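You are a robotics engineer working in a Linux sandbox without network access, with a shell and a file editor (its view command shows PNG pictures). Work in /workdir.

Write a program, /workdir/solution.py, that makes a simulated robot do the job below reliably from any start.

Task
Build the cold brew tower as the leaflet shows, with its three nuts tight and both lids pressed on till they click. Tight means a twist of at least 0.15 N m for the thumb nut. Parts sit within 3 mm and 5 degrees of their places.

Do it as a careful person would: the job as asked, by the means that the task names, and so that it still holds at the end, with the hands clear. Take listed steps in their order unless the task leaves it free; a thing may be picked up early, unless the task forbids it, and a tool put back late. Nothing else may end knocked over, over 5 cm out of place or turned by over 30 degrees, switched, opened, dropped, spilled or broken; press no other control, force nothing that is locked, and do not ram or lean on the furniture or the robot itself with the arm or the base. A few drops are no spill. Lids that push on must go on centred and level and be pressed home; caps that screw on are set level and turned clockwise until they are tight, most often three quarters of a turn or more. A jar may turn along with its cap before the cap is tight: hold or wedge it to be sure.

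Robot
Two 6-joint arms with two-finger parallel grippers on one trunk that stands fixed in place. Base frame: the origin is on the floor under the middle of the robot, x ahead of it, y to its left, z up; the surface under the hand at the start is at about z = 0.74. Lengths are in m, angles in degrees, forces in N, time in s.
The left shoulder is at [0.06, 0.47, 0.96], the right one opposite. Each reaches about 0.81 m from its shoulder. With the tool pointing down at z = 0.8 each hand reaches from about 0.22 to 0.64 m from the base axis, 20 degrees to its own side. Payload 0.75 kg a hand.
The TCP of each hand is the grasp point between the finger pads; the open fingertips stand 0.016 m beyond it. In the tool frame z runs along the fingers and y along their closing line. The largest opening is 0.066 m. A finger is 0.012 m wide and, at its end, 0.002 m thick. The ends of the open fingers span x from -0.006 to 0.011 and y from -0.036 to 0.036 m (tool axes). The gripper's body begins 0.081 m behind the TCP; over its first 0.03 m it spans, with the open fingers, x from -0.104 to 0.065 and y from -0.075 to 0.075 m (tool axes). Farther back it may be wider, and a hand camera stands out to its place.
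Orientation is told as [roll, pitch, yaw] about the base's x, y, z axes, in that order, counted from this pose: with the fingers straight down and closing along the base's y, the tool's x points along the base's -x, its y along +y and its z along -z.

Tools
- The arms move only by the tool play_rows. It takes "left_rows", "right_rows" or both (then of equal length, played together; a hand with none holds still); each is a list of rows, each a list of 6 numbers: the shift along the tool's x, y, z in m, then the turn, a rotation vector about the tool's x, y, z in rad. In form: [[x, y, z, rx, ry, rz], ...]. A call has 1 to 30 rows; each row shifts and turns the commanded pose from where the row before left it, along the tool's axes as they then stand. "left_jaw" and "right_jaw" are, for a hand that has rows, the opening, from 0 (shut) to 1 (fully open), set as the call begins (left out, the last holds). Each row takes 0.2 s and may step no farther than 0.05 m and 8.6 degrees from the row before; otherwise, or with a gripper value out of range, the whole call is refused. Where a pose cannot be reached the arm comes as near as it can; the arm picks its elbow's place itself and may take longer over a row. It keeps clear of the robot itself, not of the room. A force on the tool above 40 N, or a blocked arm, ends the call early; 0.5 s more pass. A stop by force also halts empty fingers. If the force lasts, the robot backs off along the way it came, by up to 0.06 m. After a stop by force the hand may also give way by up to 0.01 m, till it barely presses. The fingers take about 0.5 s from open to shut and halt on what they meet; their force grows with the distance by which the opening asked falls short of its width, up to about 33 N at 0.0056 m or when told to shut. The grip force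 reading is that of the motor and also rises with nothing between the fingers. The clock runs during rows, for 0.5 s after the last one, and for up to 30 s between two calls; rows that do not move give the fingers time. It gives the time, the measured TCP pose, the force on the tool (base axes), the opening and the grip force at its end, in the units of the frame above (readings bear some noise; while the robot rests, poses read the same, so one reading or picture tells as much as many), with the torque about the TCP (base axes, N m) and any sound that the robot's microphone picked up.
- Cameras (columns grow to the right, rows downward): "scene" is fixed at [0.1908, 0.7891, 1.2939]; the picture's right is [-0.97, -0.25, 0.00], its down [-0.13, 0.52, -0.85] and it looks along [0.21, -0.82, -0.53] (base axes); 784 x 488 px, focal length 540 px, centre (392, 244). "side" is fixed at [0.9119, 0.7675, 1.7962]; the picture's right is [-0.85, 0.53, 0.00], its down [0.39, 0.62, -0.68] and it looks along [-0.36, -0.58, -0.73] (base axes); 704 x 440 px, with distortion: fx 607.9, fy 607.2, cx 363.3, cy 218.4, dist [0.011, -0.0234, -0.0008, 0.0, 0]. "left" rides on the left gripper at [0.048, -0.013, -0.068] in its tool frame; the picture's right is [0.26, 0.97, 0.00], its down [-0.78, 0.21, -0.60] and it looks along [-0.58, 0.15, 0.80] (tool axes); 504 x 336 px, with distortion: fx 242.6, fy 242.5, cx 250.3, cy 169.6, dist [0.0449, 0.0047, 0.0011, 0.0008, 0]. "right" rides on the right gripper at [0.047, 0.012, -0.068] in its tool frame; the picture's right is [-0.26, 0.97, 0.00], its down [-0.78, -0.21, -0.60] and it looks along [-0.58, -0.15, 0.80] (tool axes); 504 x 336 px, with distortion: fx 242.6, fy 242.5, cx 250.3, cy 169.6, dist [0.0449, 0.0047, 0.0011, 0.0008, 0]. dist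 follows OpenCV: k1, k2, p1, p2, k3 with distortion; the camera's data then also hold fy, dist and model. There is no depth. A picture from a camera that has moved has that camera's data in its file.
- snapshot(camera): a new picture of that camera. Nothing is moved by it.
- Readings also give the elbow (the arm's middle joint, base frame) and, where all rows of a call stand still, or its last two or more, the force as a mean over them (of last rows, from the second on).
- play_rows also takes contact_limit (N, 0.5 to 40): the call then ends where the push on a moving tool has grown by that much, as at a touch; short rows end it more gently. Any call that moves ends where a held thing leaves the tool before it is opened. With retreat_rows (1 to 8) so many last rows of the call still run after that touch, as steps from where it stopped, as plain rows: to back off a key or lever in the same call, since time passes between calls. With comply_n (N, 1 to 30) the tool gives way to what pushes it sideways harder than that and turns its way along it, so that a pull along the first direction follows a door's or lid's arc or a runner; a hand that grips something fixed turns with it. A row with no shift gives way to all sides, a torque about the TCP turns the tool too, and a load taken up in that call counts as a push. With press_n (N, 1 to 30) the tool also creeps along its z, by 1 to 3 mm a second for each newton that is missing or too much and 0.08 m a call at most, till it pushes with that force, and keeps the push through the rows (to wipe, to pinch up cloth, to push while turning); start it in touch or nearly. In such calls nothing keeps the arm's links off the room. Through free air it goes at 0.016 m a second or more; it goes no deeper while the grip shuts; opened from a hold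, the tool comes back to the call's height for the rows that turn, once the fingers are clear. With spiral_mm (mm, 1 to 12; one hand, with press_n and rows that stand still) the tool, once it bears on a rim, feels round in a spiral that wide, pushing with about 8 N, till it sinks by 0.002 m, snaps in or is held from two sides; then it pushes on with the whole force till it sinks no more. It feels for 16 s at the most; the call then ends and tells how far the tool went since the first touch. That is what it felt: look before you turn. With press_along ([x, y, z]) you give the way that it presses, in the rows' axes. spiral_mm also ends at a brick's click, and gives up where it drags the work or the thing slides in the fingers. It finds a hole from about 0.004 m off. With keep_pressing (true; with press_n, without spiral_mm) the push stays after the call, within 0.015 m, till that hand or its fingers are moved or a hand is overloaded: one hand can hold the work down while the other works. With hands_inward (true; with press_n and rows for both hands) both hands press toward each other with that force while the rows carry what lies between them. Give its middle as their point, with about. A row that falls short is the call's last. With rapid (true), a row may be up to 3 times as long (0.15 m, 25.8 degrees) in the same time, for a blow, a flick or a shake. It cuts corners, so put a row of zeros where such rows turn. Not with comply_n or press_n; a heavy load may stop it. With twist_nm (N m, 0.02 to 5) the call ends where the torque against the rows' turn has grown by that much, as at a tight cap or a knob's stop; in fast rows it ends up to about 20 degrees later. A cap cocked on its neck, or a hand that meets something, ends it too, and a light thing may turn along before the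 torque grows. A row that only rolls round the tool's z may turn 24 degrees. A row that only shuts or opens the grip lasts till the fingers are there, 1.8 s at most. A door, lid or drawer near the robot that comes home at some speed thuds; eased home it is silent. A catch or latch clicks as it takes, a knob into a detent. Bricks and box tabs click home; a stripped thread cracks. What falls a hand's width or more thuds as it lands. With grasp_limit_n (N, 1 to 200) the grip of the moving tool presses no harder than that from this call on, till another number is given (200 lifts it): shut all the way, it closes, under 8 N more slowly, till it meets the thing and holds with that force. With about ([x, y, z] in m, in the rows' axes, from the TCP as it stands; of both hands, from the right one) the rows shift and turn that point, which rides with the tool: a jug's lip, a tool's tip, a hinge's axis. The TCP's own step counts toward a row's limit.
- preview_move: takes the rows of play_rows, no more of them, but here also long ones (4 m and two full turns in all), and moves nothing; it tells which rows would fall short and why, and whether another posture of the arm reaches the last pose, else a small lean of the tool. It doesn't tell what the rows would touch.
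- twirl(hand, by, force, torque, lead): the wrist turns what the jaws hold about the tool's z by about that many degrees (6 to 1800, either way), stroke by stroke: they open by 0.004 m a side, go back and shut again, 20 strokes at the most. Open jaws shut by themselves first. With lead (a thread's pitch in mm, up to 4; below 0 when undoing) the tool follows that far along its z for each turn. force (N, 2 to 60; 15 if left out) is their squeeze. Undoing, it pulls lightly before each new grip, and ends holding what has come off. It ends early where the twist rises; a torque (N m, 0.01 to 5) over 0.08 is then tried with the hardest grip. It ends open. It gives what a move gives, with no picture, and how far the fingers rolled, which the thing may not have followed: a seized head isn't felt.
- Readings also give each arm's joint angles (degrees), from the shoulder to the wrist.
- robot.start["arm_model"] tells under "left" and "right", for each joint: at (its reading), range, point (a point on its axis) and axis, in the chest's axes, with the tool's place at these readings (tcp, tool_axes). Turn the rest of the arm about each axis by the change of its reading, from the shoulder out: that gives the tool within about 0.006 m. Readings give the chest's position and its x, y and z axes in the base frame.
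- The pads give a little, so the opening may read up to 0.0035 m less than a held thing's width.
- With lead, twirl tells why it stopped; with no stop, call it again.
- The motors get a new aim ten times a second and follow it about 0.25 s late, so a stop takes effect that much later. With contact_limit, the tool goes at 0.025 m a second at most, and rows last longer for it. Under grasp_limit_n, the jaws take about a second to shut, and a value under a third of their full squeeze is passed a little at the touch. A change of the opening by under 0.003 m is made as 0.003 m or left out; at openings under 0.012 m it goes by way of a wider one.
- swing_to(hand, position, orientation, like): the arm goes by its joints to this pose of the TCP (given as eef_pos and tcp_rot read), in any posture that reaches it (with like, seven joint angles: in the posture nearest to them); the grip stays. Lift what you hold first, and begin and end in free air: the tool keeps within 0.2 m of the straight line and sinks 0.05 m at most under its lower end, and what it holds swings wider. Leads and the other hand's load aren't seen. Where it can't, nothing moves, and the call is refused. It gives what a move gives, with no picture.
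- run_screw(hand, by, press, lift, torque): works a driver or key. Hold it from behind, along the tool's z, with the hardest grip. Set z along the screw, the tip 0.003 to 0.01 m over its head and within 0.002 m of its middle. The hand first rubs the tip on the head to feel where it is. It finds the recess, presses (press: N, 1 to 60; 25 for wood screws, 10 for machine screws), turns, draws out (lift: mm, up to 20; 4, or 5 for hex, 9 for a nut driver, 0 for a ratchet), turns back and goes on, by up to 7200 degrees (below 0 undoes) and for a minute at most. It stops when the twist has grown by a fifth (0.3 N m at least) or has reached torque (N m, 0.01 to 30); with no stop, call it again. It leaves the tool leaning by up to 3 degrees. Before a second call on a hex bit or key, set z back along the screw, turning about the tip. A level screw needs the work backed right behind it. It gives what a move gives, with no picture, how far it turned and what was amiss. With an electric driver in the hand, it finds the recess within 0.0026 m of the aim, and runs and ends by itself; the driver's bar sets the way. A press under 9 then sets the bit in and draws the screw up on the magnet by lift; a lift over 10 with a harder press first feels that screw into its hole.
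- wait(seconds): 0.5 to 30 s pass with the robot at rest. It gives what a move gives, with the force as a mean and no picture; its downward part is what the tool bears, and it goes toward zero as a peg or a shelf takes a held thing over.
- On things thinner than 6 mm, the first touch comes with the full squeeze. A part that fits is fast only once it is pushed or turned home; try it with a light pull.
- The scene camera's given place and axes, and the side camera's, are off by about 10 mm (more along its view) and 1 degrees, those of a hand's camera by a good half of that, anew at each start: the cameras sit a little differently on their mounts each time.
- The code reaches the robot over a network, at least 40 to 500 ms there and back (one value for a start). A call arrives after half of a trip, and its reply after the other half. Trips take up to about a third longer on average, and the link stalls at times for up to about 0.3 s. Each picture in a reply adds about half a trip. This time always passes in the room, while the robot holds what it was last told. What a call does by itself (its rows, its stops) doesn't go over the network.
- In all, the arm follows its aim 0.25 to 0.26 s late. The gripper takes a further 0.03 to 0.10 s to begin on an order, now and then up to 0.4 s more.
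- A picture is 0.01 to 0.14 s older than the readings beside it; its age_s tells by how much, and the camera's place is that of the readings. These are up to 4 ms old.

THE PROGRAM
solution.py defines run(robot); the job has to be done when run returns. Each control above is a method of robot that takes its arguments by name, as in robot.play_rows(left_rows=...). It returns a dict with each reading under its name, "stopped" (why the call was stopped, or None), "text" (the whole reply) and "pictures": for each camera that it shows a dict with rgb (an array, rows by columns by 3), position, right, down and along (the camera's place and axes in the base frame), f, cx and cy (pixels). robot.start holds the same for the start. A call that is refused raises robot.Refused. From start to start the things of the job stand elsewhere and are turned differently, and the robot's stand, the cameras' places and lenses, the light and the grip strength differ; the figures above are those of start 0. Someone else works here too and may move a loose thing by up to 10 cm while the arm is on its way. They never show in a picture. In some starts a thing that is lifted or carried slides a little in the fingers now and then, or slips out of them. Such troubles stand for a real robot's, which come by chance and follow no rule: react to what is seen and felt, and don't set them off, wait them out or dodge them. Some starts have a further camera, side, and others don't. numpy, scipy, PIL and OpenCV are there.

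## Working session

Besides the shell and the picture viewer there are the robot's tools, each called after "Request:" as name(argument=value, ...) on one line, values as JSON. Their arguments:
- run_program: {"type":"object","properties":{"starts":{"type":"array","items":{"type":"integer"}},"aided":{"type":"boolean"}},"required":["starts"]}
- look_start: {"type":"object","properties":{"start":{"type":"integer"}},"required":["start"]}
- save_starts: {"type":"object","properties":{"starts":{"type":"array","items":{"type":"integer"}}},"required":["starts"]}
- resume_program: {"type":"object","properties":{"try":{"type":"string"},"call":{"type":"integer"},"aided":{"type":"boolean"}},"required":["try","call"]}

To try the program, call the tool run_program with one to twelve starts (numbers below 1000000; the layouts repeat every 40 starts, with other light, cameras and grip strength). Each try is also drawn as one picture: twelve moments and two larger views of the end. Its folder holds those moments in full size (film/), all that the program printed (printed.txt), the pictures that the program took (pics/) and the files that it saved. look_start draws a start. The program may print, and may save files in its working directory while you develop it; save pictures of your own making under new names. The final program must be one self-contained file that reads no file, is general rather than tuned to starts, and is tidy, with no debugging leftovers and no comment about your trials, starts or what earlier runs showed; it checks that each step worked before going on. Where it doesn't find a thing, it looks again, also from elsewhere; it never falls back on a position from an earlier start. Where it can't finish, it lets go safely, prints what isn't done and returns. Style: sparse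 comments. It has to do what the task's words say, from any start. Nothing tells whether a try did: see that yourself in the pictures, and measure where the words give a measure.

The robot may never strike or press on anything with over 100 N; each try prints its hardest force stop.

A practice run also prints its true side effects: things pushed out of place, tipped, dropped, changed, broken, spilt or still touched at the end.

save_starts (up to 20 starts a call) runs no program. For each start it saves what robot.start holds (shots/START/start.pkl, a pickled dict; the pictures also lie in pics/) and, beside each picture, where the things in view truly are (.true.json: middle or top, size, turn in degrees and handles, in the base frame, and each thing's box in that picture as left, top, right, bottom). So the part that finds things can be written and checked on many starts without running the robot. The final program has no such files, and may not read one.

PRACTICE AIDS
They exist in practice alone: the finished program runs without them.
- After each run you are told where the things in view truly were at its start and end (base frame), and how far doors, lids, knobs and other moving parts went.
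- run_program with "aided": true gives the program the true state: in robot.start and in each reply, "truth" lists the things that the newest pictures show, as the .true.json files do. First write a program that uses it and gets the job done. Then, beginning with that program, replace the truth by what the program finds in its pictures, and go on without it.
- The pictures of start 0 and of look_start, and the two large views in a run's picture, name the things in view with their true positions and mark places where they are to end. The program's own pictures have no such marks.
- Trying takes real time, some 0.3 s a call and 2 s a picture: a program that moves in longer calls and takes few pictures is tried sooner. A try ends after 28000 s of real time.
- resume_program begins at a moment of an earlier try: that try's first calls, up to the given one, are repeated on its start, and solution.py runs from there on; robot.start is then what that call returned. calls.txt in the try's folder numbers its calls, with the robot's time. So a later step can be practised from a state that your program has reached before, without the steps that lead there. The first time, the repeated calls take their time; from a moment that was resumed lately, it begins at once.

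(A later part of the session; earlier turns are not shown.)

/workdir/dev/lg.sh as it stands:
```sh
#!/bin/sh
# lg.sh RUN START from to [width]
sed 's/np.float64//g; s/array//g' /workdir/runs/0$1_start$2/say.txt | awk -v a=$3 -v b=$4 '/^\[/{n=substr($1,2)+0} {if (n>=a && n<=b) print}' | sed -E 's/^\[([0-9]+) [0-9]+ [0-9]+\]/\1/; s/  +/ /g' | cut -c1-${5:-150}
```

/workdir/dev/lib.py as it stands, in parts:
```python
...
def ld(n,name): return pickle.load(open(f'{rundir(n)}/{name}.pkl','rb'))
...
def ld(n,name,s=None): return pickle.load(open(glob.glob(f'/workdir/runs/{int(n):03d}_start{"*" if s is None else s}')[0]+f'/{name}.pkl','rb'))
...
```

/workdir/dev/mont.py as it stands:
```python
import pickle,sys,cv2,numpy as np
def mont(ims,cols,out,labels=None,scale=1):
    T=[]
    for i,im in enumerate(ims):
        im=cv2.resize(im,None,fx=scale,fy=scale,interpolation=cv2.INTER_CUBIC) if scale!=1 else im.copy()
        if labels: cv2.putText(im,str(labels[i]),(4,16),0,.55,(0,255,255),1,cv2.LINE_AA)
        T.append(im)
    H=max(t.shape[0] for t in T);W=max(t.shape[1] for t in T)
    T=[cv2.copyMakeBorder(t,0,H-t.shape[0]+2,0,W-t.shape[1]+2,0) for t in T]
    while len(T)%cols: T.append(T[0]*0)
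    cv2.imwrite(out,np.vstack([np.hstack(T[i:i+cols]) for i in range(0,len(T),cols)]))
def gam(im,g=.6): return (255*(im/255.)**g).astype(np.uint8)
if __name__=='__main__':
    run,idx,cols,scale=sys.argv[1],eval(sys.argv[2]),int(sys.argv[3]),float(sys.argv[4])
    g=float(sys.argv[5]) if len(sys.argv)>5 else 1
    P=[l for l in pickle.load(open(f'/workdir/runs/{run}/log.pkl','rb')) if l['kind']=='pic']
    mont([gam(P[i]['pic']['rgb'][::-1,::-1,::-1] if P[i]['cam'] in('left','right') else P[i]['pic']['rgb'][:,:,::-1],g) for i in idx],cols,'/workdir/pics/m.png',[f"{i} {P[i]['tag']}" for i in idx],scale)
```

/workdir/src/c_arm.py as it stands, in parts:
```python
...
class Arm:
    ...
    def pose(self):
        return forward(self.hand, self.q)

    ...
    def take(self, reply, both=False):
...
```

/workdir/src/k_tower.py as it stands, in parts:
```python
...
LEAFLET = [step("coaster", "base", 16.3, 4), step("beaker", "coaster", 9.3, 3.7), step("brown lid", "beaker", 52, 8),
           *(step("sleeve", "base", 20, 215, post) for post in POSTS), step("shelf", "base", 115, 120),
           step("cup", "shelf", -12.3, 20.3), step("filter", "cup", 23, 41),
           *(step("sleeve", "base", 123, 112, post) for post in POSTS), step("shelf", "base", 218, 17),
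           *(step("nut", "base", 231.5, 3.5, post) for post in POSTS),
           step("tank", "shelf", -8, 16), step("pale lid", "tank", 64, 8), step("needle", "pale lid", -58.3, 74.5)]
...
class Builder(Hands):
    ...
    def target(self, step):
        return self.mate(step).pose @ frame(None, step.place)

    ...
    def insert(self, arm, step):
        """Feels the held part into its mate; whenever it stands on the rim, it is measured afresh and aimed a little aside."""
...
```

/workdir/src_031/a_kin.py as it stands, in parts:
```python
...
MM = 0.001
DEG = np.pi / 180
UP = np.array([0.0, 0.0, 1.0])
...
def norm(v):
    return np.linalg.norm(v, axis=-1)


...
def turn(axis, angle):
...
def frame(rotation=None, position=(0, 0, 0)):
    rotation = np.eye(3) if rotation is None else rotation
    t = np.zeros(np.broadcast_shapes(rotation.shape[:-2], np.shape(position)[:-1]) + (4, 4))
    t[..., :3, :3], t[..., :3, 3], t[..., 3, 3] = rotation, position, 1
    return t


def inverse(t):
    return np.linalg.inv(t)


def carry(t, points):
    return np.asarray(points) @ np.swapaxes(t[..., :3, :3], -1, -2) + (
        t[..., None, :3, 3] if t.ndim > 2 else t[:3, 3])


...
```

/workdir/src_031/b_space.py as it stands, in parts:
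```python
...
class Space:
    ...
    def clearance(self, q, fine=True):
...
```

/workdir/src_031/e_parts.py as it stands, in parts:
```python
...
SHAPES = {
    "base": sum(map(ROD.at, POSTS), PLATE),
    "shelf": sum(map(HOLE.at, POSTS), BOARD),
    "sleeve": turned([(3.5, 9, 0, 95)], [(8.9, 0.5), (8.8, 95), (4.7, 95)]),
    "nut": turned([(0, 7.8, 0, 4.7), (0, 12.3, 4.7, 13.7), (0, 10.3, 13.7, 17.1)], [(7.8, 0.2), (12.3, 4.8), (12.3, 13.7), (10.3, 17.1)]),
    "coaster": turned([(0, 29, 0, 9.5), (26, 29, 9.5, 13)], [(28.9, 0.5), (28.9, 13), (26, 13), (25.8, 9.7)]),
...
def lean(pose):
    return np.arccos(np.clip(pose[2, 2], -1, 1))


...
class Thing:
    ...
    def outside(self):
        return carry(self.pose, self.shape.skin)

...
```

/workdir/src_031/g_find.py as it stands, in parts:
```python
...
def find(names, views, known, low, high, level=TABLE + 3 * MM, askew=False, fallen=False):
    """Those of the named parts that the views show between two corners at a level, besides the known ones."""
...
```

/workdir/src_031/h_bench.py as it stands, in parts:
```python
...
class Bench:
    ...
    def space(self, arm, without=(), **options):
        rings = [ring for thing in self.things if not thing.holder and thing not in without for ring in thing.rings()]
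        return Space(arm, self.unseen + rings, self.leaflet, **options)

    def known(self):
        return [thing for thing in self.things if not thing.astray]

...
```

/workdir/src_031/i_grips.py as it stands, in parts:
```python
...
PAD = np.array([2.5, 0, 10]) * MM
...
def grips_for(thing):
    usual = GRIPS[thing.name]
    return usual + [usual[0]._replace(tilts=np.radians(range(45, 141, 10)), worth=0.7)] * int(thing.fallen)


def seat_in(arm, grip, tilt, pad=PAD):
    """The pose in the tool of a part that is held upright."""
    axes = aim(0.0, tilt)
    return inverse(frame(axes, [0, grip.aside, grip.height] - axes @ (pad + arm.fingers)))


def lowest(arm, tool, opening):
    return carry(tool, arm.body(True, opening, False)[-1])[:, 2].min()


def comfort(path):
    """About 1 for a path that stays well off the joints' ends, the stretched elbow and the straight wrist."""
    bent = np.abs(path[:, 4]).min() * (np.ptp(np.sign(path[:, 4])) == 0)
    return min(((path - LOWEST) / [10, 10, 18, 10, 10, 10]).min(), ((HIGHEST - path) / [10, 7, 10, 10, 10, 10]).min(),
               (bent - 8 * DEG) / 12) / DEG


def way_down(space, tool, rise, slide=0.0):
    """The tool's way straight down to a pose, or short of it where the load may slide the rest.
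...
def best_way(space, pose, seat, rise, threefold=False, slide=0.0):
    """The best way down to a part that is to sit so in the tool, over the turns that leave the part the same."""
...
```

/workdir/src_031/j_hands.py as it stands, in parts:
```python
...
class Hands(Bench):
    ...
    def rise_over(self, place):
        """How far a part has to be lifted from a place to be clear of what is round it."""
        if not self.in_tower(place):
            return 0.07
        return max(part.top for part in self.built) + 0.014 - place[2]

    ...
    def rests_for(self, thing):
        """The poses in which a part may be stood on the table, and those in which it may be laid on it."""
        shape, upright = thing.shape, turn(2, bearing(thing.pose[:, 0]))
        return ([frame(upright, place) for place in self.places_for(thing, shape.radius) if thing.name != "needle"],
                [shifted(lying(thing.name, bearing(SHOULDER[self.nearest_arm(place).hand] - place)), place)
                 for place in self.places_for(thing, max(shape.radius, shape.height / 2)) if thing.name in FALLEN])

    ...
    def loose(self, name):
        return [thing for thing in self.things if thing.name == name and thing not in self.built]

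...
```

```bash
cd /workdir; cat dev/ks.py | head -30; python3 - <<'E'
import sys; sys.path.insert(0,'/workdir/dev')
from lib import *
c=ld(31,'calls',162)
for n,name,kw,o in c:
    if 1604<=n<=1618 and name!='snapshot':
        print(n,name,[ (k,len(v)) if isinstance(v,list) else (k,round(v,2)) for k,v in kw.items()], np.array(o['right_eef_pos'])*1000,o['right_tcp_rot'],o['right_wrist_force'],o['right_grip_width'],o.get('heard'),o['stopped'])
E
cd dev; python3 ks.py 31:162:1612:gauge 31:162:1625:check
```

```text
# ks.py RUN:START:CALL[:tag[:views]] ... [opts]  : shows the KEEP entries made at those calls
from kv import *
import functools
@functools.cache
def load(r,s):
    d=rd(r,s); L=open(d+'/say.txt').read().split('\n'); L=[l for l in L if l.startswith('[')]
    return anyb(d),pickle.load(open(d+'/keep.pkl','rb')),L
def at(r,s,call,tag=None):
    b,K,L=load(r,s); return [(b,e) for e in K if L[e[0]-1].startswith(f'[{call} ') and (not tag or e[1]==tag)]
if __name__=='__main__':
    opts=dict(x.split('=') for x in sys.argv[1:] if '=' in x); ims=[];labs=[]
    for x in sys.argv[1:]:
        if '=' in x: continue
        r,s,call,*rest=x.split(':'); tag=rest[0] if rest else None
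        for b,e in at(r,s,call,tag)[:1 if tag else None]:
            V,T,O=entry(b,e)
            for k,v in enumerate(V):
                if len(rest)>1 and str(k) not in rest[1]: continue
                if 'full' in opts:
                    im=np.ascontiguousarray(gam(np.ascontiguousarray(v.rgb[...,::-1]),.7))
                    if 'bare' not in opts:
                        for t,col in zip(T,itertools.cycle([(0,255,0),(255,0,255)])):
                            for p in v.project(carry(t.seen_in(v),outline(t,v,T+O)[0])): cv2.circle(im,(int(p[0]*8),int(p[1]*8)),5,col,-1,cv2.LINE_AA,3)
                    ims.append(np.ascontiguousarray(im[::-1,::-1]))
                else: ims.append(overlay(v,[] if 'bare' in opts else T,T[0],size=int(opts.get('size',300)),zoom=float(opts['zoom']) if 'zoom' in opts else None,others=T+O))
                labs.append(f'{s}:{call}.{k} {e[1]} {v.arm.hand[0]}')
    mont(ims,int(opts.get('cols',min(len(ims),3 if 'full' in opts else 4))),'/workdir/pics/m.png',labs)
1604 play_rows [('right_rows', 5)] [ 371.3  -30.3 1019. ] [-0.7, -17.3, 52.2] [3.9, 4.1, 0.0] 0.0577 None None
1605 play_rows [('right_rows', 4)] [ 371.8  -30.1 1012.4] [-0.8, -17.4, 52.7] [1.0, 1.1, 0.3] 0.0577 None None
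1606 wait [('seconds', 0.8)] [ 371.9  -30.3 1012. ] [-0.8, -17.3, 52.7] [-0.1, 1.0, 1.2] 0.0577 None None
1608 play_rows [('left_rows', 5)] [ 371.7  -30.8 1011.4] [-0.8, -17.3, 52.7] [0.3, 0.4, 0.4] 0.0577 None None
1609 play_rows [('left_rows', 12)] [ 372.   -30.8 1010.8] [-0.8, -17.2, 52.7] [-1.0, 0.1, 0.9] 0.0577 None None
1610 play_rows [('left_rows', 7)] [ 372.   -30.9 1010.4] [-0.8, -17.1, 52.7] [-0.1, 0.3, 0.8] 0.0577 None None
1613 play_rows [('right_rows', 3)] [ 372.6  -30.6 1009.5] [-0.7, -17.4, 52.7] [4.1, 6.1, -0.2] 0.0577 None None
1614 play_rows [('right_rows', 1), ('right_jaw', 1.0), ('grasp_limit_n', 200.0)] [ 371.9  -30.9 1009.4] [-0.6, -17.3, 52.6] [0.3, -0.5, 0.2] 0.0655 None None
1615 play_rows [('right_rows', 4)] [ 371.4  -31.7 1021.8] [-0.4, -17.4, 52.2] [-0.3, 0.4, -3.3] 0.0655 None None
1616 play_rows [('right_rows', 6)] [ 371.3  -32.5 1048.9] [-0.5, -17.5, 52.1] [-4.3, -5.6, -3.5] 0.0655 None None
1617 play_rows [('left_rows', 5)] [ 371.5  -32.3 1049.1] [-0.5, -17.5, 52.1] [-4.1, -5.3, -2.0] 0.0655 None None
```

View /workdir/pics/m.png

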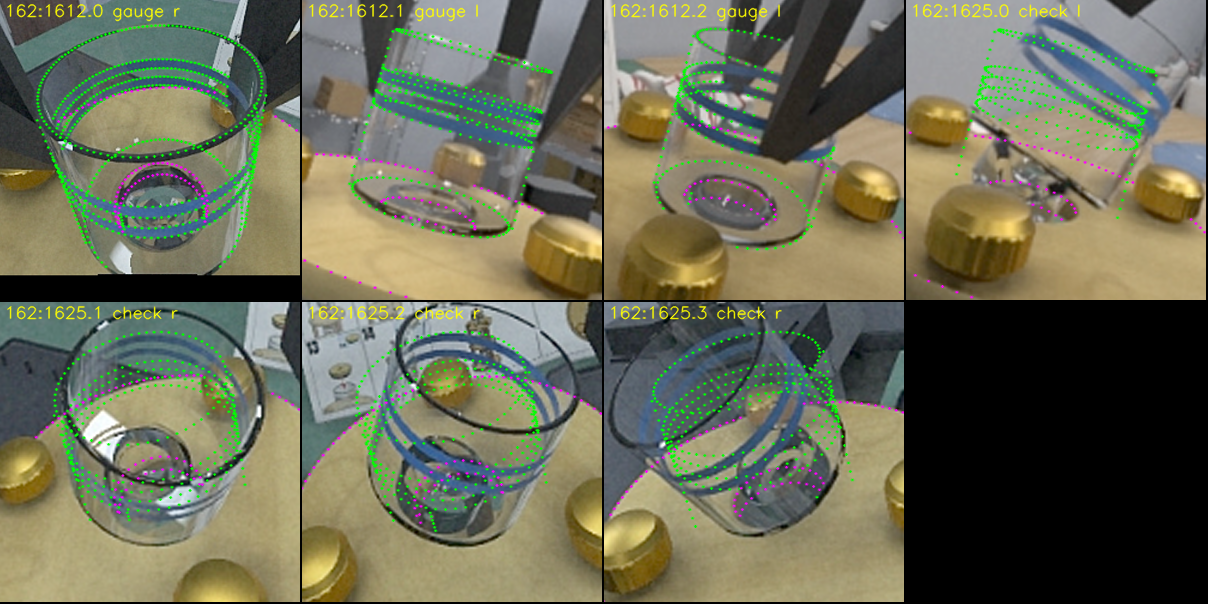

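```bash
cd /workdir; cat src/f_fit.py | sed -n 95,206p; cat dev/kv.py; grep -n "^def " src/a_kin.py
```

```text
def read_off(profiles, shifts):
    index = np.clip(np.rint(2 * shifts).astype(int) + profiles.shape[1] // 2, 0, profiles.shape[1] - 1)
    return profiles[np.arange(len(profiles)), index]


def best_step(profiles, slopes, used):
    """Searches steps of about unit size, ever more narrowly, for the one that puts most edges on contrast."""
    rng, size = np.random.default_rng(0), len(used)
    guesses = np.vstack([np.zeros(size), rng.normal(size=(1500, size))])
    stride = np.linalg.cholesky(np.linalg.inv(slopes.T @ slopes / len(slopes) + np.eye(size)))
    for blur in (1.6, 1.0, 0.6, 0.4):
        soft = ndimage.gaussian_filter1d(profiles, 2 * blur, axis=1)
        soft[:, [0, -1]] = soft.mean()
        scores = read_off(soft, guesses @ slopes.T).mean(1) - 0.0015 * norm(guesses + used) ** 2
        best = guesses[np.argsort(-scores)[:30]]
        guesses = np.vstack([best, (best + rng.normal(size=(25, 30, size)) @ stride.T * blur * 0.6).reshape(-1, size)])
    return best[0]


def nearest_peaks(profiles):
    """Offset in pixels and height of the contrast's peak that best explains each edge point."""
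    offsets = (np.arange(profiles.shape[1]) - profiles.shape[1] // 2) / 2
    before, here, after = profiles[:, :-2], profiles[:, 1:-1], profiles[:, 2:]
    heights = np.where((here > before) & (here >= after), np.maximum(here, 0), 0)
    pick = np.arange(len(here)), (heights * np.exp(-0.5 * (offsets[1:-1] / 1.3) ** 2)).argmax(1)
    bend = np.minimum(before[pick] + after[pick] - 2 * here[pick], -1e-6)
    return offsets[1:-1][pick[1]] + np.clip((before[pick] - after[pick]) / (4 * bend), -0.3, 0.3), heights[pick]


def remember(members):
    """A function that brings things and views back to where they are now."""
    states = [(member, dict(vars(member))) for member in members]
    return lambda: [vars(member).update(state) for member, state in states]


class Play:
    """How far things or views may be off together: twists in the axes of an anchor.

    spread holds their standard deviations, or is a matrix whose columns are such twists."""

    def __init__(self, anchor, spread, members=None):
        self.anchor, self.members = anchor, [anchor] if members is None else members
        self.spread, self.used = np.diag(spread) if np.ndim(spread) == 1 else spread, np.zeros(6)

    def effect(self, part, view):
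        """The twist of a part, as a view has it, for each unit of a step."""
        t = inverse(part.seen_in(view)) @ self.anchor.seen_in(view)
        sign = (part in self.members) - (view in self.members and part.holder is not view.arm)
        return sign * np.block([[t[:3, :3], skew(t[:3, 3]) @ t[:3, :3]], [np.zeros((3, 3)), t[:3, :3]]]) @ self.spread

    def move(self, step):
        seat, twist, self.used = self.anchor.seat, self.spread @ step, self.used + step
        for member in self.members:
            if isinstance(member, View):
                member.move(twisted(self.anchor.seen_in(member), twist) @ inverse(self.anchor.seen_in(member)))
            else:
                member.seat = twisted(seat, twist) @ inverse(seat) @ member.seat


def edges(plays, parts, views, things, reach):
    """Profiles of the parts' edge points, their slopes for the plays' steps, and the part and view of each."""
    profiles, slopes, owners = [], [], []
    for (i, part), (k, view) in itertools.product(enumerate(parts), enumerate(views)):
        profile, slope = edge_profiles(part, view, things, reach)
        profiles.append(profile)
        slopes.append(np.hstack([slope @ play.effect(part, view) for play in plays]))
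        owners.append(np.tile([i, k], (len(slope), 1)))
    return np.vstack(profiles), np.vstack(slopes), tuple(np.vstack(owners).T)


def advance(plays, step):
    for play, own in zip(plays, step.reshape(-1, 6)):
        play.move(own)


def seek(plays, parts, views, things, scales=(1.0, 0.35)):
    """Uses the plays to bring the parts' edges roughly onto the pictures' contrasts."""
    for scale in scales if views else ():
        slopes = edges(plays, parts, views, things, 1)[1]
        if len(slopes) >= 10:
            reach = int(np.clip(3 * scale * np.percentile(norm(slopes), 90), 3, 45))
            profiles, slopes, _ = edges(plays, parts, views, things, reach)
            advance(plays, scale * best_step(profiles, scale * slopes, scale * np.concatenate([play.used for play in plays])))


def refine(plays, parts, views, things, worth=1.0):
    """Brings edges onto the contrasts next to them; gives, by part and view, how many were found and how many sought."""
    found, sought = np.zeros((2, len(parts), len(views)))
    for slack in (0.9, 0.6, 0.5):
        profiles, slopes, owners = edges(plays, parts, views, things, 3) if views else ([], [], [])
        if len(slopes) < 10:
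            return found, sought
        offsets, heights = nearest_peaks(profiles)
        trust = np.broadcast_to(worth, len(parts))[owners[0]] * np.minimum(heights / 0.2, 1) ** 2
        used, step = np.concatenate([play.used for play in plays]), np.zeros(6 * len(plays))
        for _ in range(5):
            weights = trust / (1 + ((offsets - slopes @ step) / slack) ** 2) ** 2
            step = np.linalg.solve(slopes.T * weights @ slopes + np.eye(len(step)), slopes.T @ (weights * offsets) - used)
        advance(plays, step)
    np.add.at(found, owners, (heights > 0.09) & (np.abs(offsets - slopes @ step) < 0.9))
    np.add.at(sought, owners, 1)
    return found, sought


def fit(thing, views, things, spread):
    """Moves a thing, about as far as spread allows, onto its edges; gives the share of them found, and how many."""
    plays = [Play(thing, spread)]
    seek(plays, [thing], views, things)
    found, sought = refine(plays, [thing], views, things)
    return found.sum() / max(sought.sum(), 1), found.sum()
# kv.py RUN [start] idx...   : shows KEEP entries with overlays
from lib import *
class KV(View):
    def __init__(s, b, hand, png, pose, tools, widths):
        arm = dict(zip(SHOULDER, b.arms))[hand]; p = arm.lens
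        s.arm, s.rgb = arm, cv2.imdecode(png, 1)
        s.focal = np.array([p["f"], p.get("fy", p["f"])]); s.centre = np.array([p["cx"], p["cy"]]); s.bend = np.asarray(p.get("dist", np.zeros(5)), float)
        s.pose, s.eye, s.tools, s.widths = pose, pose[:3, 3], tools, widths; s.first = pose, tools
    def locate(s): s.pose, s.tools = s.first; s.eye = s.pose[:3, 3]
def rd(n, s=None): return glob.glob(f'/workdir/runs/{int(n):03d}_start{"*" if s is None else s}')[0]
def anyb(d):
    c = sorted(glob.glob(d + '/cp_*.pkl')) + glob.glob(d + '/last.pkl') + [f'/workdir/dev/b{d.split("start")[-1]}.pkl']
    return pickle.load(open(c[0], 'rb'))
def entry(b, e):
    line, tag, vs, ts, os_ = e[:5]; arms = dict(zip(SHOULDER, b.arms))
    def mk(name, seat, holder, shape=None):
        t = Thing(name, seat, shape); t.holder = holder and arms[holder]; return t
    return [KV(b, *v) for v in vs], [mk(*t) for t in ts], [mk(*t) for t in os_]
if __name__ == '__main__':
    a = sys.argv[1].split(':'); d = rd(*a); b = anyb(d); K = pickle.load(open(d + '/keep.pkl', 'rb'))
    if len(sys.argv) == 2:
        print(' | '.join(f'{i} {e[1]} {e[3][0][0]} L{e[0]}' for i, e in enumerate(K))); sys.exit()
    opts = dict(x.split('=') for x in sys.argv[2:] if '=' in x); ims = []; labs = []
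    for x in sys.argv[2:]:
        if '=' in x: continue
        i, *j = x.split('.'); V, T, O = entry(b, K[int(i)])
        for k, v in enumerate(V):
            if j and str(k) not in j[0]: continue
            ims.append(upright(v) if 'full' in opts else overlay(v, [] if 'bare' in opts else T, T[0], size=int(opts.get('size', 300)), zoom=float(opts['zoom']) if 'zoom' in opts else None, others=T + O))
            labs.append(f'{i}.{k} {K[int(i)][1]} {v.arm.hand[0]}')
    mont(ims, int(opts.get('cols', min(len(ims), 2 if 'full' in opts else 4))), '/workdir/pics/m.png', labs)
45:def norm(v):
49:def unit(v):
53:def turn(axis, angle):
62:def from_rotvec(v):
66:def to_rotvec(m):
70:def frame(rotation=None, position=(0, 0, 0)):
77:def inverse(t):
81:def carry(t, points):
86:def shifted(t, shift):
90:def heading(angle):
94:def bearing(v):
98:def wrap(angle, period=2 * np.pi):
102:def aim(azimuth, tilt, roll=0.0):
107:def links(hand, q):
123:def forward(hand, q):
127:def jacobian(hand, q, point=None):
133:def joints(hand, pose, like=None):
154:def gravity_torque(hand, q):
163:def blend(start, end, count):
170:def twisted(pose, twist):
175:def apart(a, b):
180:def trace(hand, poses, like=None):
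191:def leeway(path):
```

```bash
cd /workdir; dev/lg.sh 31 118 0 9999 190 | awk '/===== filter/{p=1} p' | grep -v viewpoints | head -42
```

```text
673 ===== filter
680 inspect filter 1.32 [ 0.43 0.15 -0.11] [ 492.3 -336.72 744.1 ]
680 plan filter right 1.28 (0.0, 20, 0.057, ([ 23., 42., 77., -12., 77., 147.]))
684 last look 0.92 83.0 1.31 [-0.09 0. 0.2 ]
687 reach [-1.15 -0.26 -0.68] [-1. -1.1 2. ]
688 reach [ 0.64 -0.14 0.66] [-2.3 -0.4 -1.1]
689 grip 11.9 [3.35 0.85 1.68]
691 in hand 1 [1.01] 1.04 [94.] pad [ 0.58 -0.69 1.44] foot [ 1.2 -1.6 1.47] [-0.96 -0.49 0.26] 11.9 arms [0. 0. 0.]
691 bring 1.26 [[53.0, 14.0, 74.0, 0.0, 73.0, -3.0], [53.0, 18.0, 93.0, 1.0, 50.0, -3.0]]
692 ODD play_rows {'stopped': 'stopped in row 11 (right hand): the held thing left the tool; the commanded pose is now the measured one', 'heard': 'thud', 'stopped in row 11 (right hand)': '
692 DROPPED filter [ 452.13 -217.52 895.76] 0.0 stopped in row 11 (right hand): the held thing left the tool; the commanded pose is now the measured one
692 TROUBLE Halted('the filter has slipped from the fingers')
701 tower 0.86 [0.88 0.84] [557. 638.] [ 0.38 -0.95 -0.57] [ 0.07 0.04 -0.07] 0.13 arms [0.2 0.59 0. ]
701 tower 0.86 [0.88 0.84] [557. 638.] [-0.01 0.01 -0.33] [ 0.05 0.03 -0.01] 0.18 arms [ 0.2 0.6 -0.27]
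701 tower 0.86 [0.88 0.84] [556. 638.] [-0. 0.02 -0.18] [0.03 0.02 0. ] 0.22 arms [ 0.19 0.61 -0.42]
715 guesses [((0.59), 'filter', [470.0, -305.0, 755.0], 98, -97), ((0.42), 'filter', [465.0, -301.0, 754.0], 101, 103), ((0.42), 'filter', [619.0, -213.0, 758.0], 102, -3), ((0.35), 'filter'
715 stock 0.16 doubt ['filter'] wanted [] found [('filter', [474.0, -274.0, 759.0])]
719 inspect filter 0.59 [-3.99 1.55 1.87] [ 469.81 -272.78 761. ]
733 guesses [((0.92), 'filter', [465.0, -304.0, 757.0], 102, -86), ((0.52), 'filter', [467.0, -298.0, 755.0], 103, 83), ((0.3), 'filter', [650.0, -236.0, 754.0], 105, 86), ((0.27), 'filter',
733 stock 0.16 doubt ['filter'] wanted [] found [('filter', [463.0, -274.0, 764.0])]
741 inspect filter 1.02 [-0.03 0.05 -0.16] [ 463.17 -273.93 763.51]
741 plan filter right 0.09 (0.0, 7, 0.057, ([ 15., 34., 102., 11., 44., 94.]))
741 relay filter 0.0 0.0
741 TROUBLE Trouble('no grip for the filter')
747 tower 0.86 [0.88 0.84] [572. 609.] [-0.42 0.04 -0.01] [ 0.04 0.03 -0.04] 0.27 arms [ 0.12 0.62 -0.29]
747 tower 0.86 [0.88 0.84] [573. 609.] [-0.01 0.01 -0.01] [ 0.03 0.02 -0. ] 0.3 arms [ 0.11 0.62 -0.3 ]
747 tower 0.86 [0.88 0.84] [573. 609.] [-0. 0.01 -0.01] [ 0.02 0.01 -0. ] 0.33 arms [ 0.11 0.62 -0.3 ]
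751 inspect filter 1.08 [0.75 0.59 0.08] [ 463.93 -273.34 763.59]
751 plan filter right 0.09 (0.0, 7, 0.057, ([ 16., 34., 102., 9., 44., 96.]))
751 relay filter 0.0 0.0
751 TROUBLE Trouble('no grip for the filter')
757 tower 0.85 [0.86 0.84] [563. 649.] [ 0.13 0.21 -0.04] [ 0.03 -0.05 0.01] 0.31 arms [ 0.11 0.69 -0.44]
757 tower 0.85 [0.86 0.84] [563. 649.] [ 0.01 0.01 -0.02] [ 0.02 -0.03 0. ] 0.31 arms [ 0.12 0.7 -0.46]
757 tower 0.85 [0.86 0.84] [563. 649.] [ 0.01 -0. -0.01] [ 0.01 -0.02 -0. ] 0.31 arms [ 0.12 0.7 -0.47]
761 inspect filter 1.11 [-0.12 -0.21 0.34] [ 463.8 -273.54 763.93]
761 plan filter right 0.09 (0.0, 7, 0.057, ([ 16., 34., 102., 9., 44., 95.]))
761 relay filter 0.0 0.0
761 TROUBLE Trouble('no grip for the filter')
767 tower 0.84 [0.85 0.82] [659. 612.] [0.1 0.54 0.22] [-0. 0.01 0.09] 0.32 arms [-0.04 1.06 -0.61]
767 tower 0.84 [0.85 0.82] [659. 612.] [-0.01 0.01 0.12] [-0. 0.01 -0. ] 0.32 arms [-0.05 1.07 -0.52]
767 tower 0.84 [0.85 0.82] [659. 612.] [-0. 0. 0.07] [-0. 0.01 0. ] 0.32 arms [-0.05 1.07 -0.46]
771 inspect filter 1.12 [-0.52 0.06 -0.64] [ 463.28 -273.48 763.29]
```

```bash
cd /workdir; cat dev/l4.py; cat src/b_space.py; sed -n 1,40p src/g_find.py
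```

```text
from lib import *
b,views,spots,truth=ld(30,'stock239',130)
for t in b.things: t.shape=SHAPES[t.name]
f=find(['filter'],views,b.known(),[.35,-.42],[.5,-.28],fallen=True)[0]
old=b.loose('filter')[0]; old.seat=f.seat; old.astray=False
print(old.place,lean(old.pose)/DEG,old.outside[:,2].min(),carry(old.pose,.057*UP))
tg=b.built[0].pose@frame(None,.1257*UP)
for arm in b.arms:
    g=grips_for(old)[-1]
    here=b.space(arm,[old],width=g.opening,other=False);there=b.space(arm,[old],width=g.width+.007,other=False)
    for tilt in g.tilts:
        seat=seat_in(arm,g,tilt,PAD+3*MM*UP)
        put=best_way(there,tg,seat,b.rise_over(tg[:3,3]));take=best_way(here,old.pose,seat,.07)
        print(arm.hand,round(tilt/DEG),round(put.mark,2),round(take.mark,2),round(lowest(arm,take.tool,g.opening),4),None if take.path is None else np.degrees(take.path[-1]).round())


# ---------------------------------------------------------------- clearance

# Cross-sections (z, x from, x to, y from, y to) in mm, in the axes that the right tool has with the joints beyond at zero.
FINGER = [(16, -2, 8.5, 0, 2), (0, -8, 13, 0, 10), (-20, -17, 20, 1, 19), (-40, -25, 27, 2, 25),
          (-55, -30, 29, 3, 28), (-81, -21, 20, 3, 28)]
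PALM = [[(-79, -32, 27, -75, 75), (-100, -32, 27, -75, 75), (-109, -30, 20, -75, 75)],
        [(-106, -40, 14, -17, 17), (-126, -40, 14, -17, 17), (-132, -40, 19, -19, 19)],
        [(-68, 55, 59, 4, 24), (-79, 44, 66, 4, 24), (-91, 48, 54, 4, 24)],
        [(-79, 20, 50, 8, 20), (-88, 20, 50, 8, 20)],
        [(-98, -110, -104, -23, 23), (-116, -121, -56, -23, 23), (-123, -123, -56, -23, 23), (-139, -92, -78, -23, 23)],
        [(-113, -70, -38, -16, 16), (-134, -70, -38, -16, 16)]]
WRIST = [(-131, -36, 13, -16, 16), (-141, -36, 13, -29, 29), (-168, -36, 13, -29, 29), (-213, -13, 13, -29, 29)]
CUFF = [(-186, -19, 19, -25, 25), (-245, -21, 21, -25, 25), (-268, -33, 33, -33, 33)]
BEAM = [(-268, -22, 22, -48, 48), (-325, -22, 22, -48, 48), (-360, -20, 20, -20, 20), (-420, -20, 20, -20, 20),
        (-460, -28, 28, -52, 52), (-525, -28, 28, -52, 52)]
CHAIN = np.tri(4, 6, 2)
LEVER = np.array([0.75, 0.75, 0.55, 0.2, 0.22, 0.12])
PARKED = {"left": np.radians([12, -22, 105, 0, 85, 0]), "right": np.radians([-12, -22, 105, 0, 85, 0])}
FULLY_OPEN, UPPER_RADIUS, ROOMY, FAR = 0.066, 0.05, 0.022, 0.06


def pieces(hand, width):
    half = width / MM / 2
    fingers = [[(z, x0, x1, side * (half + y0), side * (half + y1)) for z, x0, x1, y0, y1 in FINGER] for side in (1, -1)]
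    mirror = np.array([1, 1, 1, 1, 1] if hand == "right" else [1, 1, 1, -1, -1])
    return [np.array(piece) * mirror * MM for piece in fingers + PALM]


def spaced(a, b, step):
    return np.linspace(a, b, int(np.ceil(np.max(np.abs(np.subtract(b, a))) / step)) + 1)


def skin(sections, step):
    points = []
    levels = np.vstack([spaced(a, b, step)[1:] for a, b in zip(sections, sections[1:])])
    for i, (z, x0, x1, y0, y1) in enumerate([sections[0], *levels]):
        x, y = np.meshgrid(spaced(x0, x1, step), spaced(y0, y1, step))
        outside = np.ones(x.shape, bool)
        outside[1:-1, 1:-1] = i in (0, len(levels))
        points.append(np.column_stack([x[outside], y[outside], np.full(outside.sum(), z)]))
    return np.vstack(points)


@functools.cache
def link_points(hand, width_mm, fine):
    """Points on the forearm, its rolling end, the wrist and the hand."""
    links = [skin(np.array(piece) * MM, step * MM if fine else 0.02) for piece, step in ((BEAM, 13), (CUFF, 9), (WRIST, 6))]
    return links + [np.vstack([skin(piece, 0.006 if fine else 0.02) for piece in pieces(hand, width_mm * MM)])]


@functools.cache
def hand_planes(hand, width_mm):
    return [ConvexHull(skin(piece, 1.0)).equations for piece in pieces(hand, width_mm * MM)]


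def posed(hand, q, body):
    return [carry(link, points) for link, points in zip(forward(hand, q * CHAIN), body)]


def gap_to_rings(points, rings):
    """Distance from points to upright rings, each (x, y, inner radius, outer radius, low, high)."""
    x, y, z = np.moveaxis(points.astype(np.float32), -1, 0)[..., None]
    cx, cy, inner, outer, low, high = np.asarray(rings, np.float32).reshape(-1, 6).T
    r = np.sqrt((x - cx) ** 2 + (y - cy) ** 2)
    aside, over = np.maximum(r - outer, inner - r), np.maximum(z - high, low - z)
    return np.where(np.minimum(aside, over) > 0, np.sqrt(aside**2 + over**2), np.maximum(aside, over)).min(-1, initial=1)


def gap_to_segment(points, a, b):
    t = np.clip((points - a) @ (b - a) / ((b - a) @ (b - a)), 0, 1)
    return norm(points - a - t[..., None] * (b - a))


class Space:
    """What one arm has to keep clear of, as things stand now."""

    def __init__(self, arm, rings, leaflet, width=None, load=True, other=True):
        self.hand, self.snags, self.leaflet, partner = arm.hand, arm.snags, leaflet, arm.partner
        self.rings = np.array([[*SHOULDER[h][:2], 0, 0.085, 0, 0.99] for h in SHOULDER] + list(rings))
        self.bodies = {fine: arm.body(fine, width, load) for fine in (True, False)}
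        self.offset, self.bare = arm.offset, arm.body(False, width, False)
        self.other, self.other_as_read = (other and cKDTree(np.vstack(
            [points for q in (partner.q, *partner.ahead) for points in posed(partner.hand, q - offset, partner.body(True, None, load))]))
            for offset, load in ((0, True), (partner.offset, False)))
        self.other_upper = links(partner.hand, partner.q)[1][[0, 2]]

    def gap(self, points, reach):
        """The least distance from the points to anything, if it is within reach."""
        x, y, z = points.T
        centre, normal = self.leaflet
        behind = np.maximum((centre - points) @ normal, np.maximum(z - 1.01, np.abs(y - centre[1]) - 0.24))
        gap = min(reach, z.min() - TABLE + 0.006, behind.min(), np.maximum(x - 0.19, z - 0.84).min(),
                  gap_to_segment(points, *self.other_upper).min() - UPPER_RADIUS)
        low, high = points.min(0), points.max(0)
        beside = norm(self.rings[:, :2] - np.clip(self.rings[:, :2], low[:2], high[:2])) - self.rings[:, 3]
        near = self.rings[np.maximum(beside, low[2] - self.rings[:, 5]) < max(gap, 0)]
        if len(near):
            gap = min(gap, gap_to_rings(points[z < near[:, 5].max() + FAR], near).min())
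        if self.other and gap > 0:
            gap = min(gap, self.other.query(points, distance_upper_bound=gap)[0].min())
        return gap

    def clearance(self, q, fine=True):
        body = posed(self.hand, q, self.bodies[fine])
        gap = min(gap_to_segment(body[-1], *links(self.hand, q)[1][[0, 2]]).min() - 0.04, 0.03 if fine else FAR)
        for points in body[::-1]:
            gap = self.gap(points, gap)
        if self.other and gap > 0:
            # The robot itself keeps its arms apart by their readings.
            points = np.vstack(posed(self.hand, q - self.offset, self.bare))
            gap = min(gap, self.other_as_read.query(points, distance_upper_bound=gap + 6 * MM)[0].min() - 6 * MM)
        return gap

    def free(self, a, b, margin):
        """Whether the joints can go straight from a to b; margin gives the clearance needed at each posture."""
        if any(self.clearance(q, False) < margin(q) for q in a + np.outer([0.5, 0.2, 0.8], b - a)):
            return False
        t = 0.0
        while t < 1:
            q = a + t * (b - a)
            gap = self.clearance(q, False) - 0.012
            if gap < margin(q):
                gap = self.clearance(q)
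            if gap < margin(q):
                return False
            t += max(gap - margin(q) / 2, 0.008) / max(LEVER @ np.abs(b - a), 1e-6)
        return True

    def exits(self, root):
        """Postures a little up or back from one."""
        pose, back = forward(self.hand, root), -heading(root[0])
        ways = itertools.product((0.05, 0.12, 0.22), (UP, -pose[:3, 2], unit(UP + back), back))
        postures = [joints(self.hand, shifted(pose, length * direction), root) for length, direction in ways]
        return [q for q in postures if q is not None and leeway(q) > 0]

    def route(self, start, goal, thorough=True):
        """Corners of a free path for the joints, both ends included; it may be tight only near tight ends."""
        ends = np.array([start, goal])
        margins = np.array([min(0.8 * gap, gap - MM) for gap in map(self.clearance, ends)])

        @functools.cache
        def free(a, b, growth):
            return self.free(np.array(a), np.array(b), lambda q: min(ROOMY, *(margins + growth * np.abs(q - ends) @ LEVER)))

        if free(tuple(start), tuple(goal), 0.06):
            return [start, goal]
        outs, ins = ([[tuple(end)]] + [[tuple(end), tuple(q)] for q in self.exits(end)] for end in ends)
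        options = sorted(itertools.product(outs, [[], [tuple(PARKED[self.hand])]], ins), key=lambda option: (
            np.abs(np.diff(option[0] + option[1] + option[2][::-1], axis=0)).max(1) + 0.3).sum())
        for growth, (out, via, back) in itertools.product((0.06, 0.0)[:1 + thorough], options):
            middle = out[-1:] + via + back[-1:]
            if all(free(way[0], way[-1], 0.0) for way in (out, back)) and all(map(free, middle, middle[1:], [growth] * 2)):
                return list(np.array(out + via + back[::-1]))
        trees = [[list(np.array(way)) for way in ways if free(way[0], way[-1], 0.0)] or [[end]]
                 for ways, end in zip((outs, ins), ends)]
        return self.wander(trees, lambda q: min(ROOMY, *margins), 900 * thorough)

    def wander(self, trees, margin, patience):
        rng = np.random.default_rng()
        for step in range(patience):
            mine, theirs = trees[step % 2], trees[1 - step % 2]
            wish = rng.uniform(LOWEST, HIGHEST) * [0.7, 0.7, 0.9, 0.6, 1, 0.7]
            branch = min(mine, key=lambda b: norm(b[-1] - wish))
            q = branch[-1] + (wish - branch[-1]) * min(1, rng.uniform(0.1, 0.8) / norm(wish - branch[-1]))
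            if leeway(q) < 0 or not self.free(branch[-1], q, margin):
                continue
            mine.append(branch + [q])
            meeting = min(theirs, key=lambda b: norm(b[-1] - q))
            if self.free(q, meeting[-1], margin):
                path = (mine[-1] + meeting[::-1])[::-1 if step % 2 else 1]
                short = path[:1]
                while len(path) > 1:
                    path = path[next(i for i in range(len(path) - 1, 0, -1)
                                     if i == 1 or self.free(path[0], path[i], margin)):]
                    short.append(path[0])
                return short
        raise NoWay(f"no free way for the {self.hand} arm")


# ---------------------------------------------------------------- finding parts

# Rims to look for, as radius and height above the table; a painted circle on the part; and its hue. Lengths in mm.
MARKS = {"base": ([(75, 20)], (42, 20), (0.14, -0.48)),
         "shelf": ([(67.9, 23), (16.9, 23)], (35, 8), (0.14, -0.48)),
         "sleeve": ([(8.8, 100), (4.7, 100)], (7, 95), (0.24, -0.36)),
         "nut": ([(12.3, 17), (10.3, 20)], (7, 17.1), (0.22, -0.82)),
         "coaster": ([(29.2, 17), (26.4, 17)], (15, 10), (0.23, -0.3)),
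         "brown lid": ([(25.8, 20), (7.8, 20)], (17, 16), (0.35, -0.4)),
         "pale lid": ([(29.8, 20), (3.2, 20)], (17, 16), (0.07, -0.33)),
         "needle": ([(8, 92), (11, 29)], (4, 89), (0.78, 0)),
         "filter": ([(18.5, 7), (6.3, 63)], (12, 4), (-0.03, 0.05)),
         "beaker": ([(24.2, 63), (25.1, 43), (25.1, 33), (25.1, 23)], (25, 30), (-0.1, -0.04)),
         "cup": ([(22.4, 67), (22.9, 57), (22.5, 23)], (23, 53), (0.13, -0.2)),
         "tank": ([(28, 76), (29, 57), (29, 52), (28, 20)], (29, 56), (-0.22, 0.12))}
ON_TABLE = np.array([3 * MM, 3 * MM, 2.5 * MM, 0, 0, 0])
ASKEW = np.array([MM, MM, 3 * MM, 5 * DEG, 5 * DEG, 0])
CELL = 1.5 * MM


def circle(radius, count):
    return np.array([radius * heading(k * 2 * np.pi / count) for k in range(count)])


def white_of(views):
    pixels = np.vstack([view.rgb[::4, ::4].reshape(-1, 3) for view in views]).astype(float)
    return np.median(pixels[pixels.sum(1) >= np.percentile(pixels.sum(1), 88)], 0)


def colours_at(points, views, things, own=None):
    """Per view and point: brightness and hue (red and blue against green), all as logarithms; nan where hidden."""
    logs = np.array([np.log((view.sample(view.rgb, view.project(points)) + 1.0) / view.arm.white) for view in views])
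    logs[~np.array([in_sight(view, points, things, own) for view in views])] = np.nan
    return np.dstack([logs[..., 1], logs[..., ::2] - logs[..., 1:2]])


def unexplained(view, things):
    """The part of a picture that shows neither a hand nor a known thing."""
```

```bash
cd /workdir; cat > dev/l4.py <<'E'
from lib import *
b,views,spots,truth=ld(31,'stock733',118)
for t in b.things: t.shape=SHAPES[t.name]
f=find(['filter'],views,b.known(),[.40,-.36],[.53,-.22],fallen=True)[0]
old=b.loose('filter')[0]; old.seat=f.seat; old.astray=False
print(old.place,lean(old.pose)/DEG,old.outside[:,2].min(),carry(old.pose,.057*UP),b.built[0].place,[(t.name,(t.place*1000).round()) for t in b.things if norm(t.place-old.place)<.2 and t not in b.built])
tg=b.target(LEAFLET[8])
for arm in b.arms[1:]:
    g=grips_for(old)[-1]
    here=b.space(arm,[old],width=g.opening,other=False);there=b.space(arm,[old],width=g.width+.007,other=False)
    rests=b.rests_for(old)[0]
    for tilt in g.tilts:
        seat=seat_in(arm,g,tilt,PAD+3*MM*UP)
        put=best_way(there,tg,seat,b.rise_over(tg[:3,3]));take=best_way(here,old.pose,seat,.07)
        rest=max(best_way(there,r,seat,.07).mark for r in rests[:4])
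        ways=[way_down(here,T,.07) for T in old.pose@frame(turn(2,np.radians(range(0,360,6))))@inverse(seat)]
        print(arm.hand,round(tilt/DEG),'put',round(put.mark,2),'rest',round(rest,2),'take',round(take.mark,2),round(lowest(arm,take.tool,g.opening),4),None if take.path is None else (np.degrees(take.path[-1]).round(),round(comfort(take.path),2),round(here.clearance(take.path[-1])*1000,1)))
E
cd dev; OMP_NUM_THREADS=1 python3 l4.py; sed -n 1,44p ../src/a_kin.py
```

```text
[0 0 7] guesses [(np.float64(0.92), 'filter', [465.0, -304.0, 757.0], 102, -86), (np.float64(0.53), 'filter', [467.0, -298.0, 754.0], 102, 83), (np.float64(0.46), 'filter', [459.0, -289.0, 773.0], 0, 0), (np.float64(0.43), 'filter', [464.0, -312.0, 760.0], 98, 74)]
[ 0.46 -0.27  0.76] 102.13811946962441 0.7444584705980153 [ 0.47 -0.33  0.75] [ 0.36 -0.07  0.74] [('filter', array([ 463., -274.,  764.])), ('pale lid', array([ 394., -442.,  745.])), ('needle', array([ 491., -463.,  744.]))]
right 45 put 1.11 rest 1.32 take -1.69 0.7172 (array([ -5.,  48., 100.,  64.,  67.,  35.]), np.float64(3.0), np.float64(-16.8))
right 55 put 1.2 rest 1.31 take 0.27 0.7377 (array([ -3.,  39., 114.,  77.,  50.,  16.]), np.float64(3.52), np.float64(3.7))
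right 65 put 1.21 rest 1.35 take 0.6 0.7423 (array([  1.,  34., 116.,  73.,  39.,  23.]), np.float64(2.62), np.float64(8.3))
right 75 put 1.15 rest 1.35 take 1.04 0.7426 (array([  6.,  31., 118.,  64.,  29.,  35.]), np.float64(1.76), np.float32(8.6))
right 85 put 0.68 rest 0.88 take 1.09 0.7434 (array([ 12.,  29., 117.,  41.,  22.,  62.]), np.float64(1.21), np.float64(9.4))
right 95 put 0.13 rest -0.85 take 1.29 0.748 (array([ 15.,  34., 102.,  10.,  44.,  94.]), np.float64(2.99), np.float64(14.0))
right 105 put -9.0 rest -9.0 take 1.3 0.7483 (array([ 20.,  35.,  99.,  -4.,  47., 109.]), np.float64(3.26), np.float64(14.3))
right 115 put -9.0 rest -9.0 take 1.28 0.7473 (array([ 25.,  37.,  96., -15.,  53., 120.]), np.float64(3.73), np.float64(13.3))
right 125 put -9.0 rest -9.0 take 1.26 0.7465 (array([ 29.,  40.,  92., -24.,  60., 129.]), np.float64(3.3), np.float64(12.5))
right 135 put -9.0 rest -9.0 take 1.25 0.7458 (array([ 32.,  44.,  88., -31.,  68., 135.]), np.float64(2.69), np.float64(11.8))
"""Builds the cold brew tower with two arms, guided by the hand cameras."""
import collections
import contextlib
import functools
import itertools

import cv2
import numpy as np
from scipy import ndimage, sparse
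from scipy.spatial import ConvexHull, cKDTree
from scipy.spatial.transform import Rotation

MM = 0.001
DEG = np.pi / 180
UP = np.array([0.0, 0.0, 1.0])
TABLE, TRAY = 0.74, 0.745


class Trouble(Exception):
    pass


class Halted(Trouble):
    pass


class NoWay(Trouble):
    pass


class Awkward(Trouble):
    """A part sits in the hand so that it has to be taken anew."""


# ---------------------------------------------------------------- kinematics

SHOULDER = {"left": np.array([0.06, 0.47, 0.96]), "right": np.array([0.06, -0.47, 0.96])}
SENSE = {"left": np.array([-1, 1, 1, -1, 1, -1.0]), "right": np.ones(6)}
UPPER_ARM, FOREARM, HAND = np.array([0.05955, 0.0, 0.3]), 0.3, 0.19974
LOWEST = np.radians([-110, -60, 22, -160, -80, -162])
HIGHEST = np.radians([110, 68.5, 160, 160, 119, 162])
DOWN = np.diag([-1.0, 1.0, -1.0])
```

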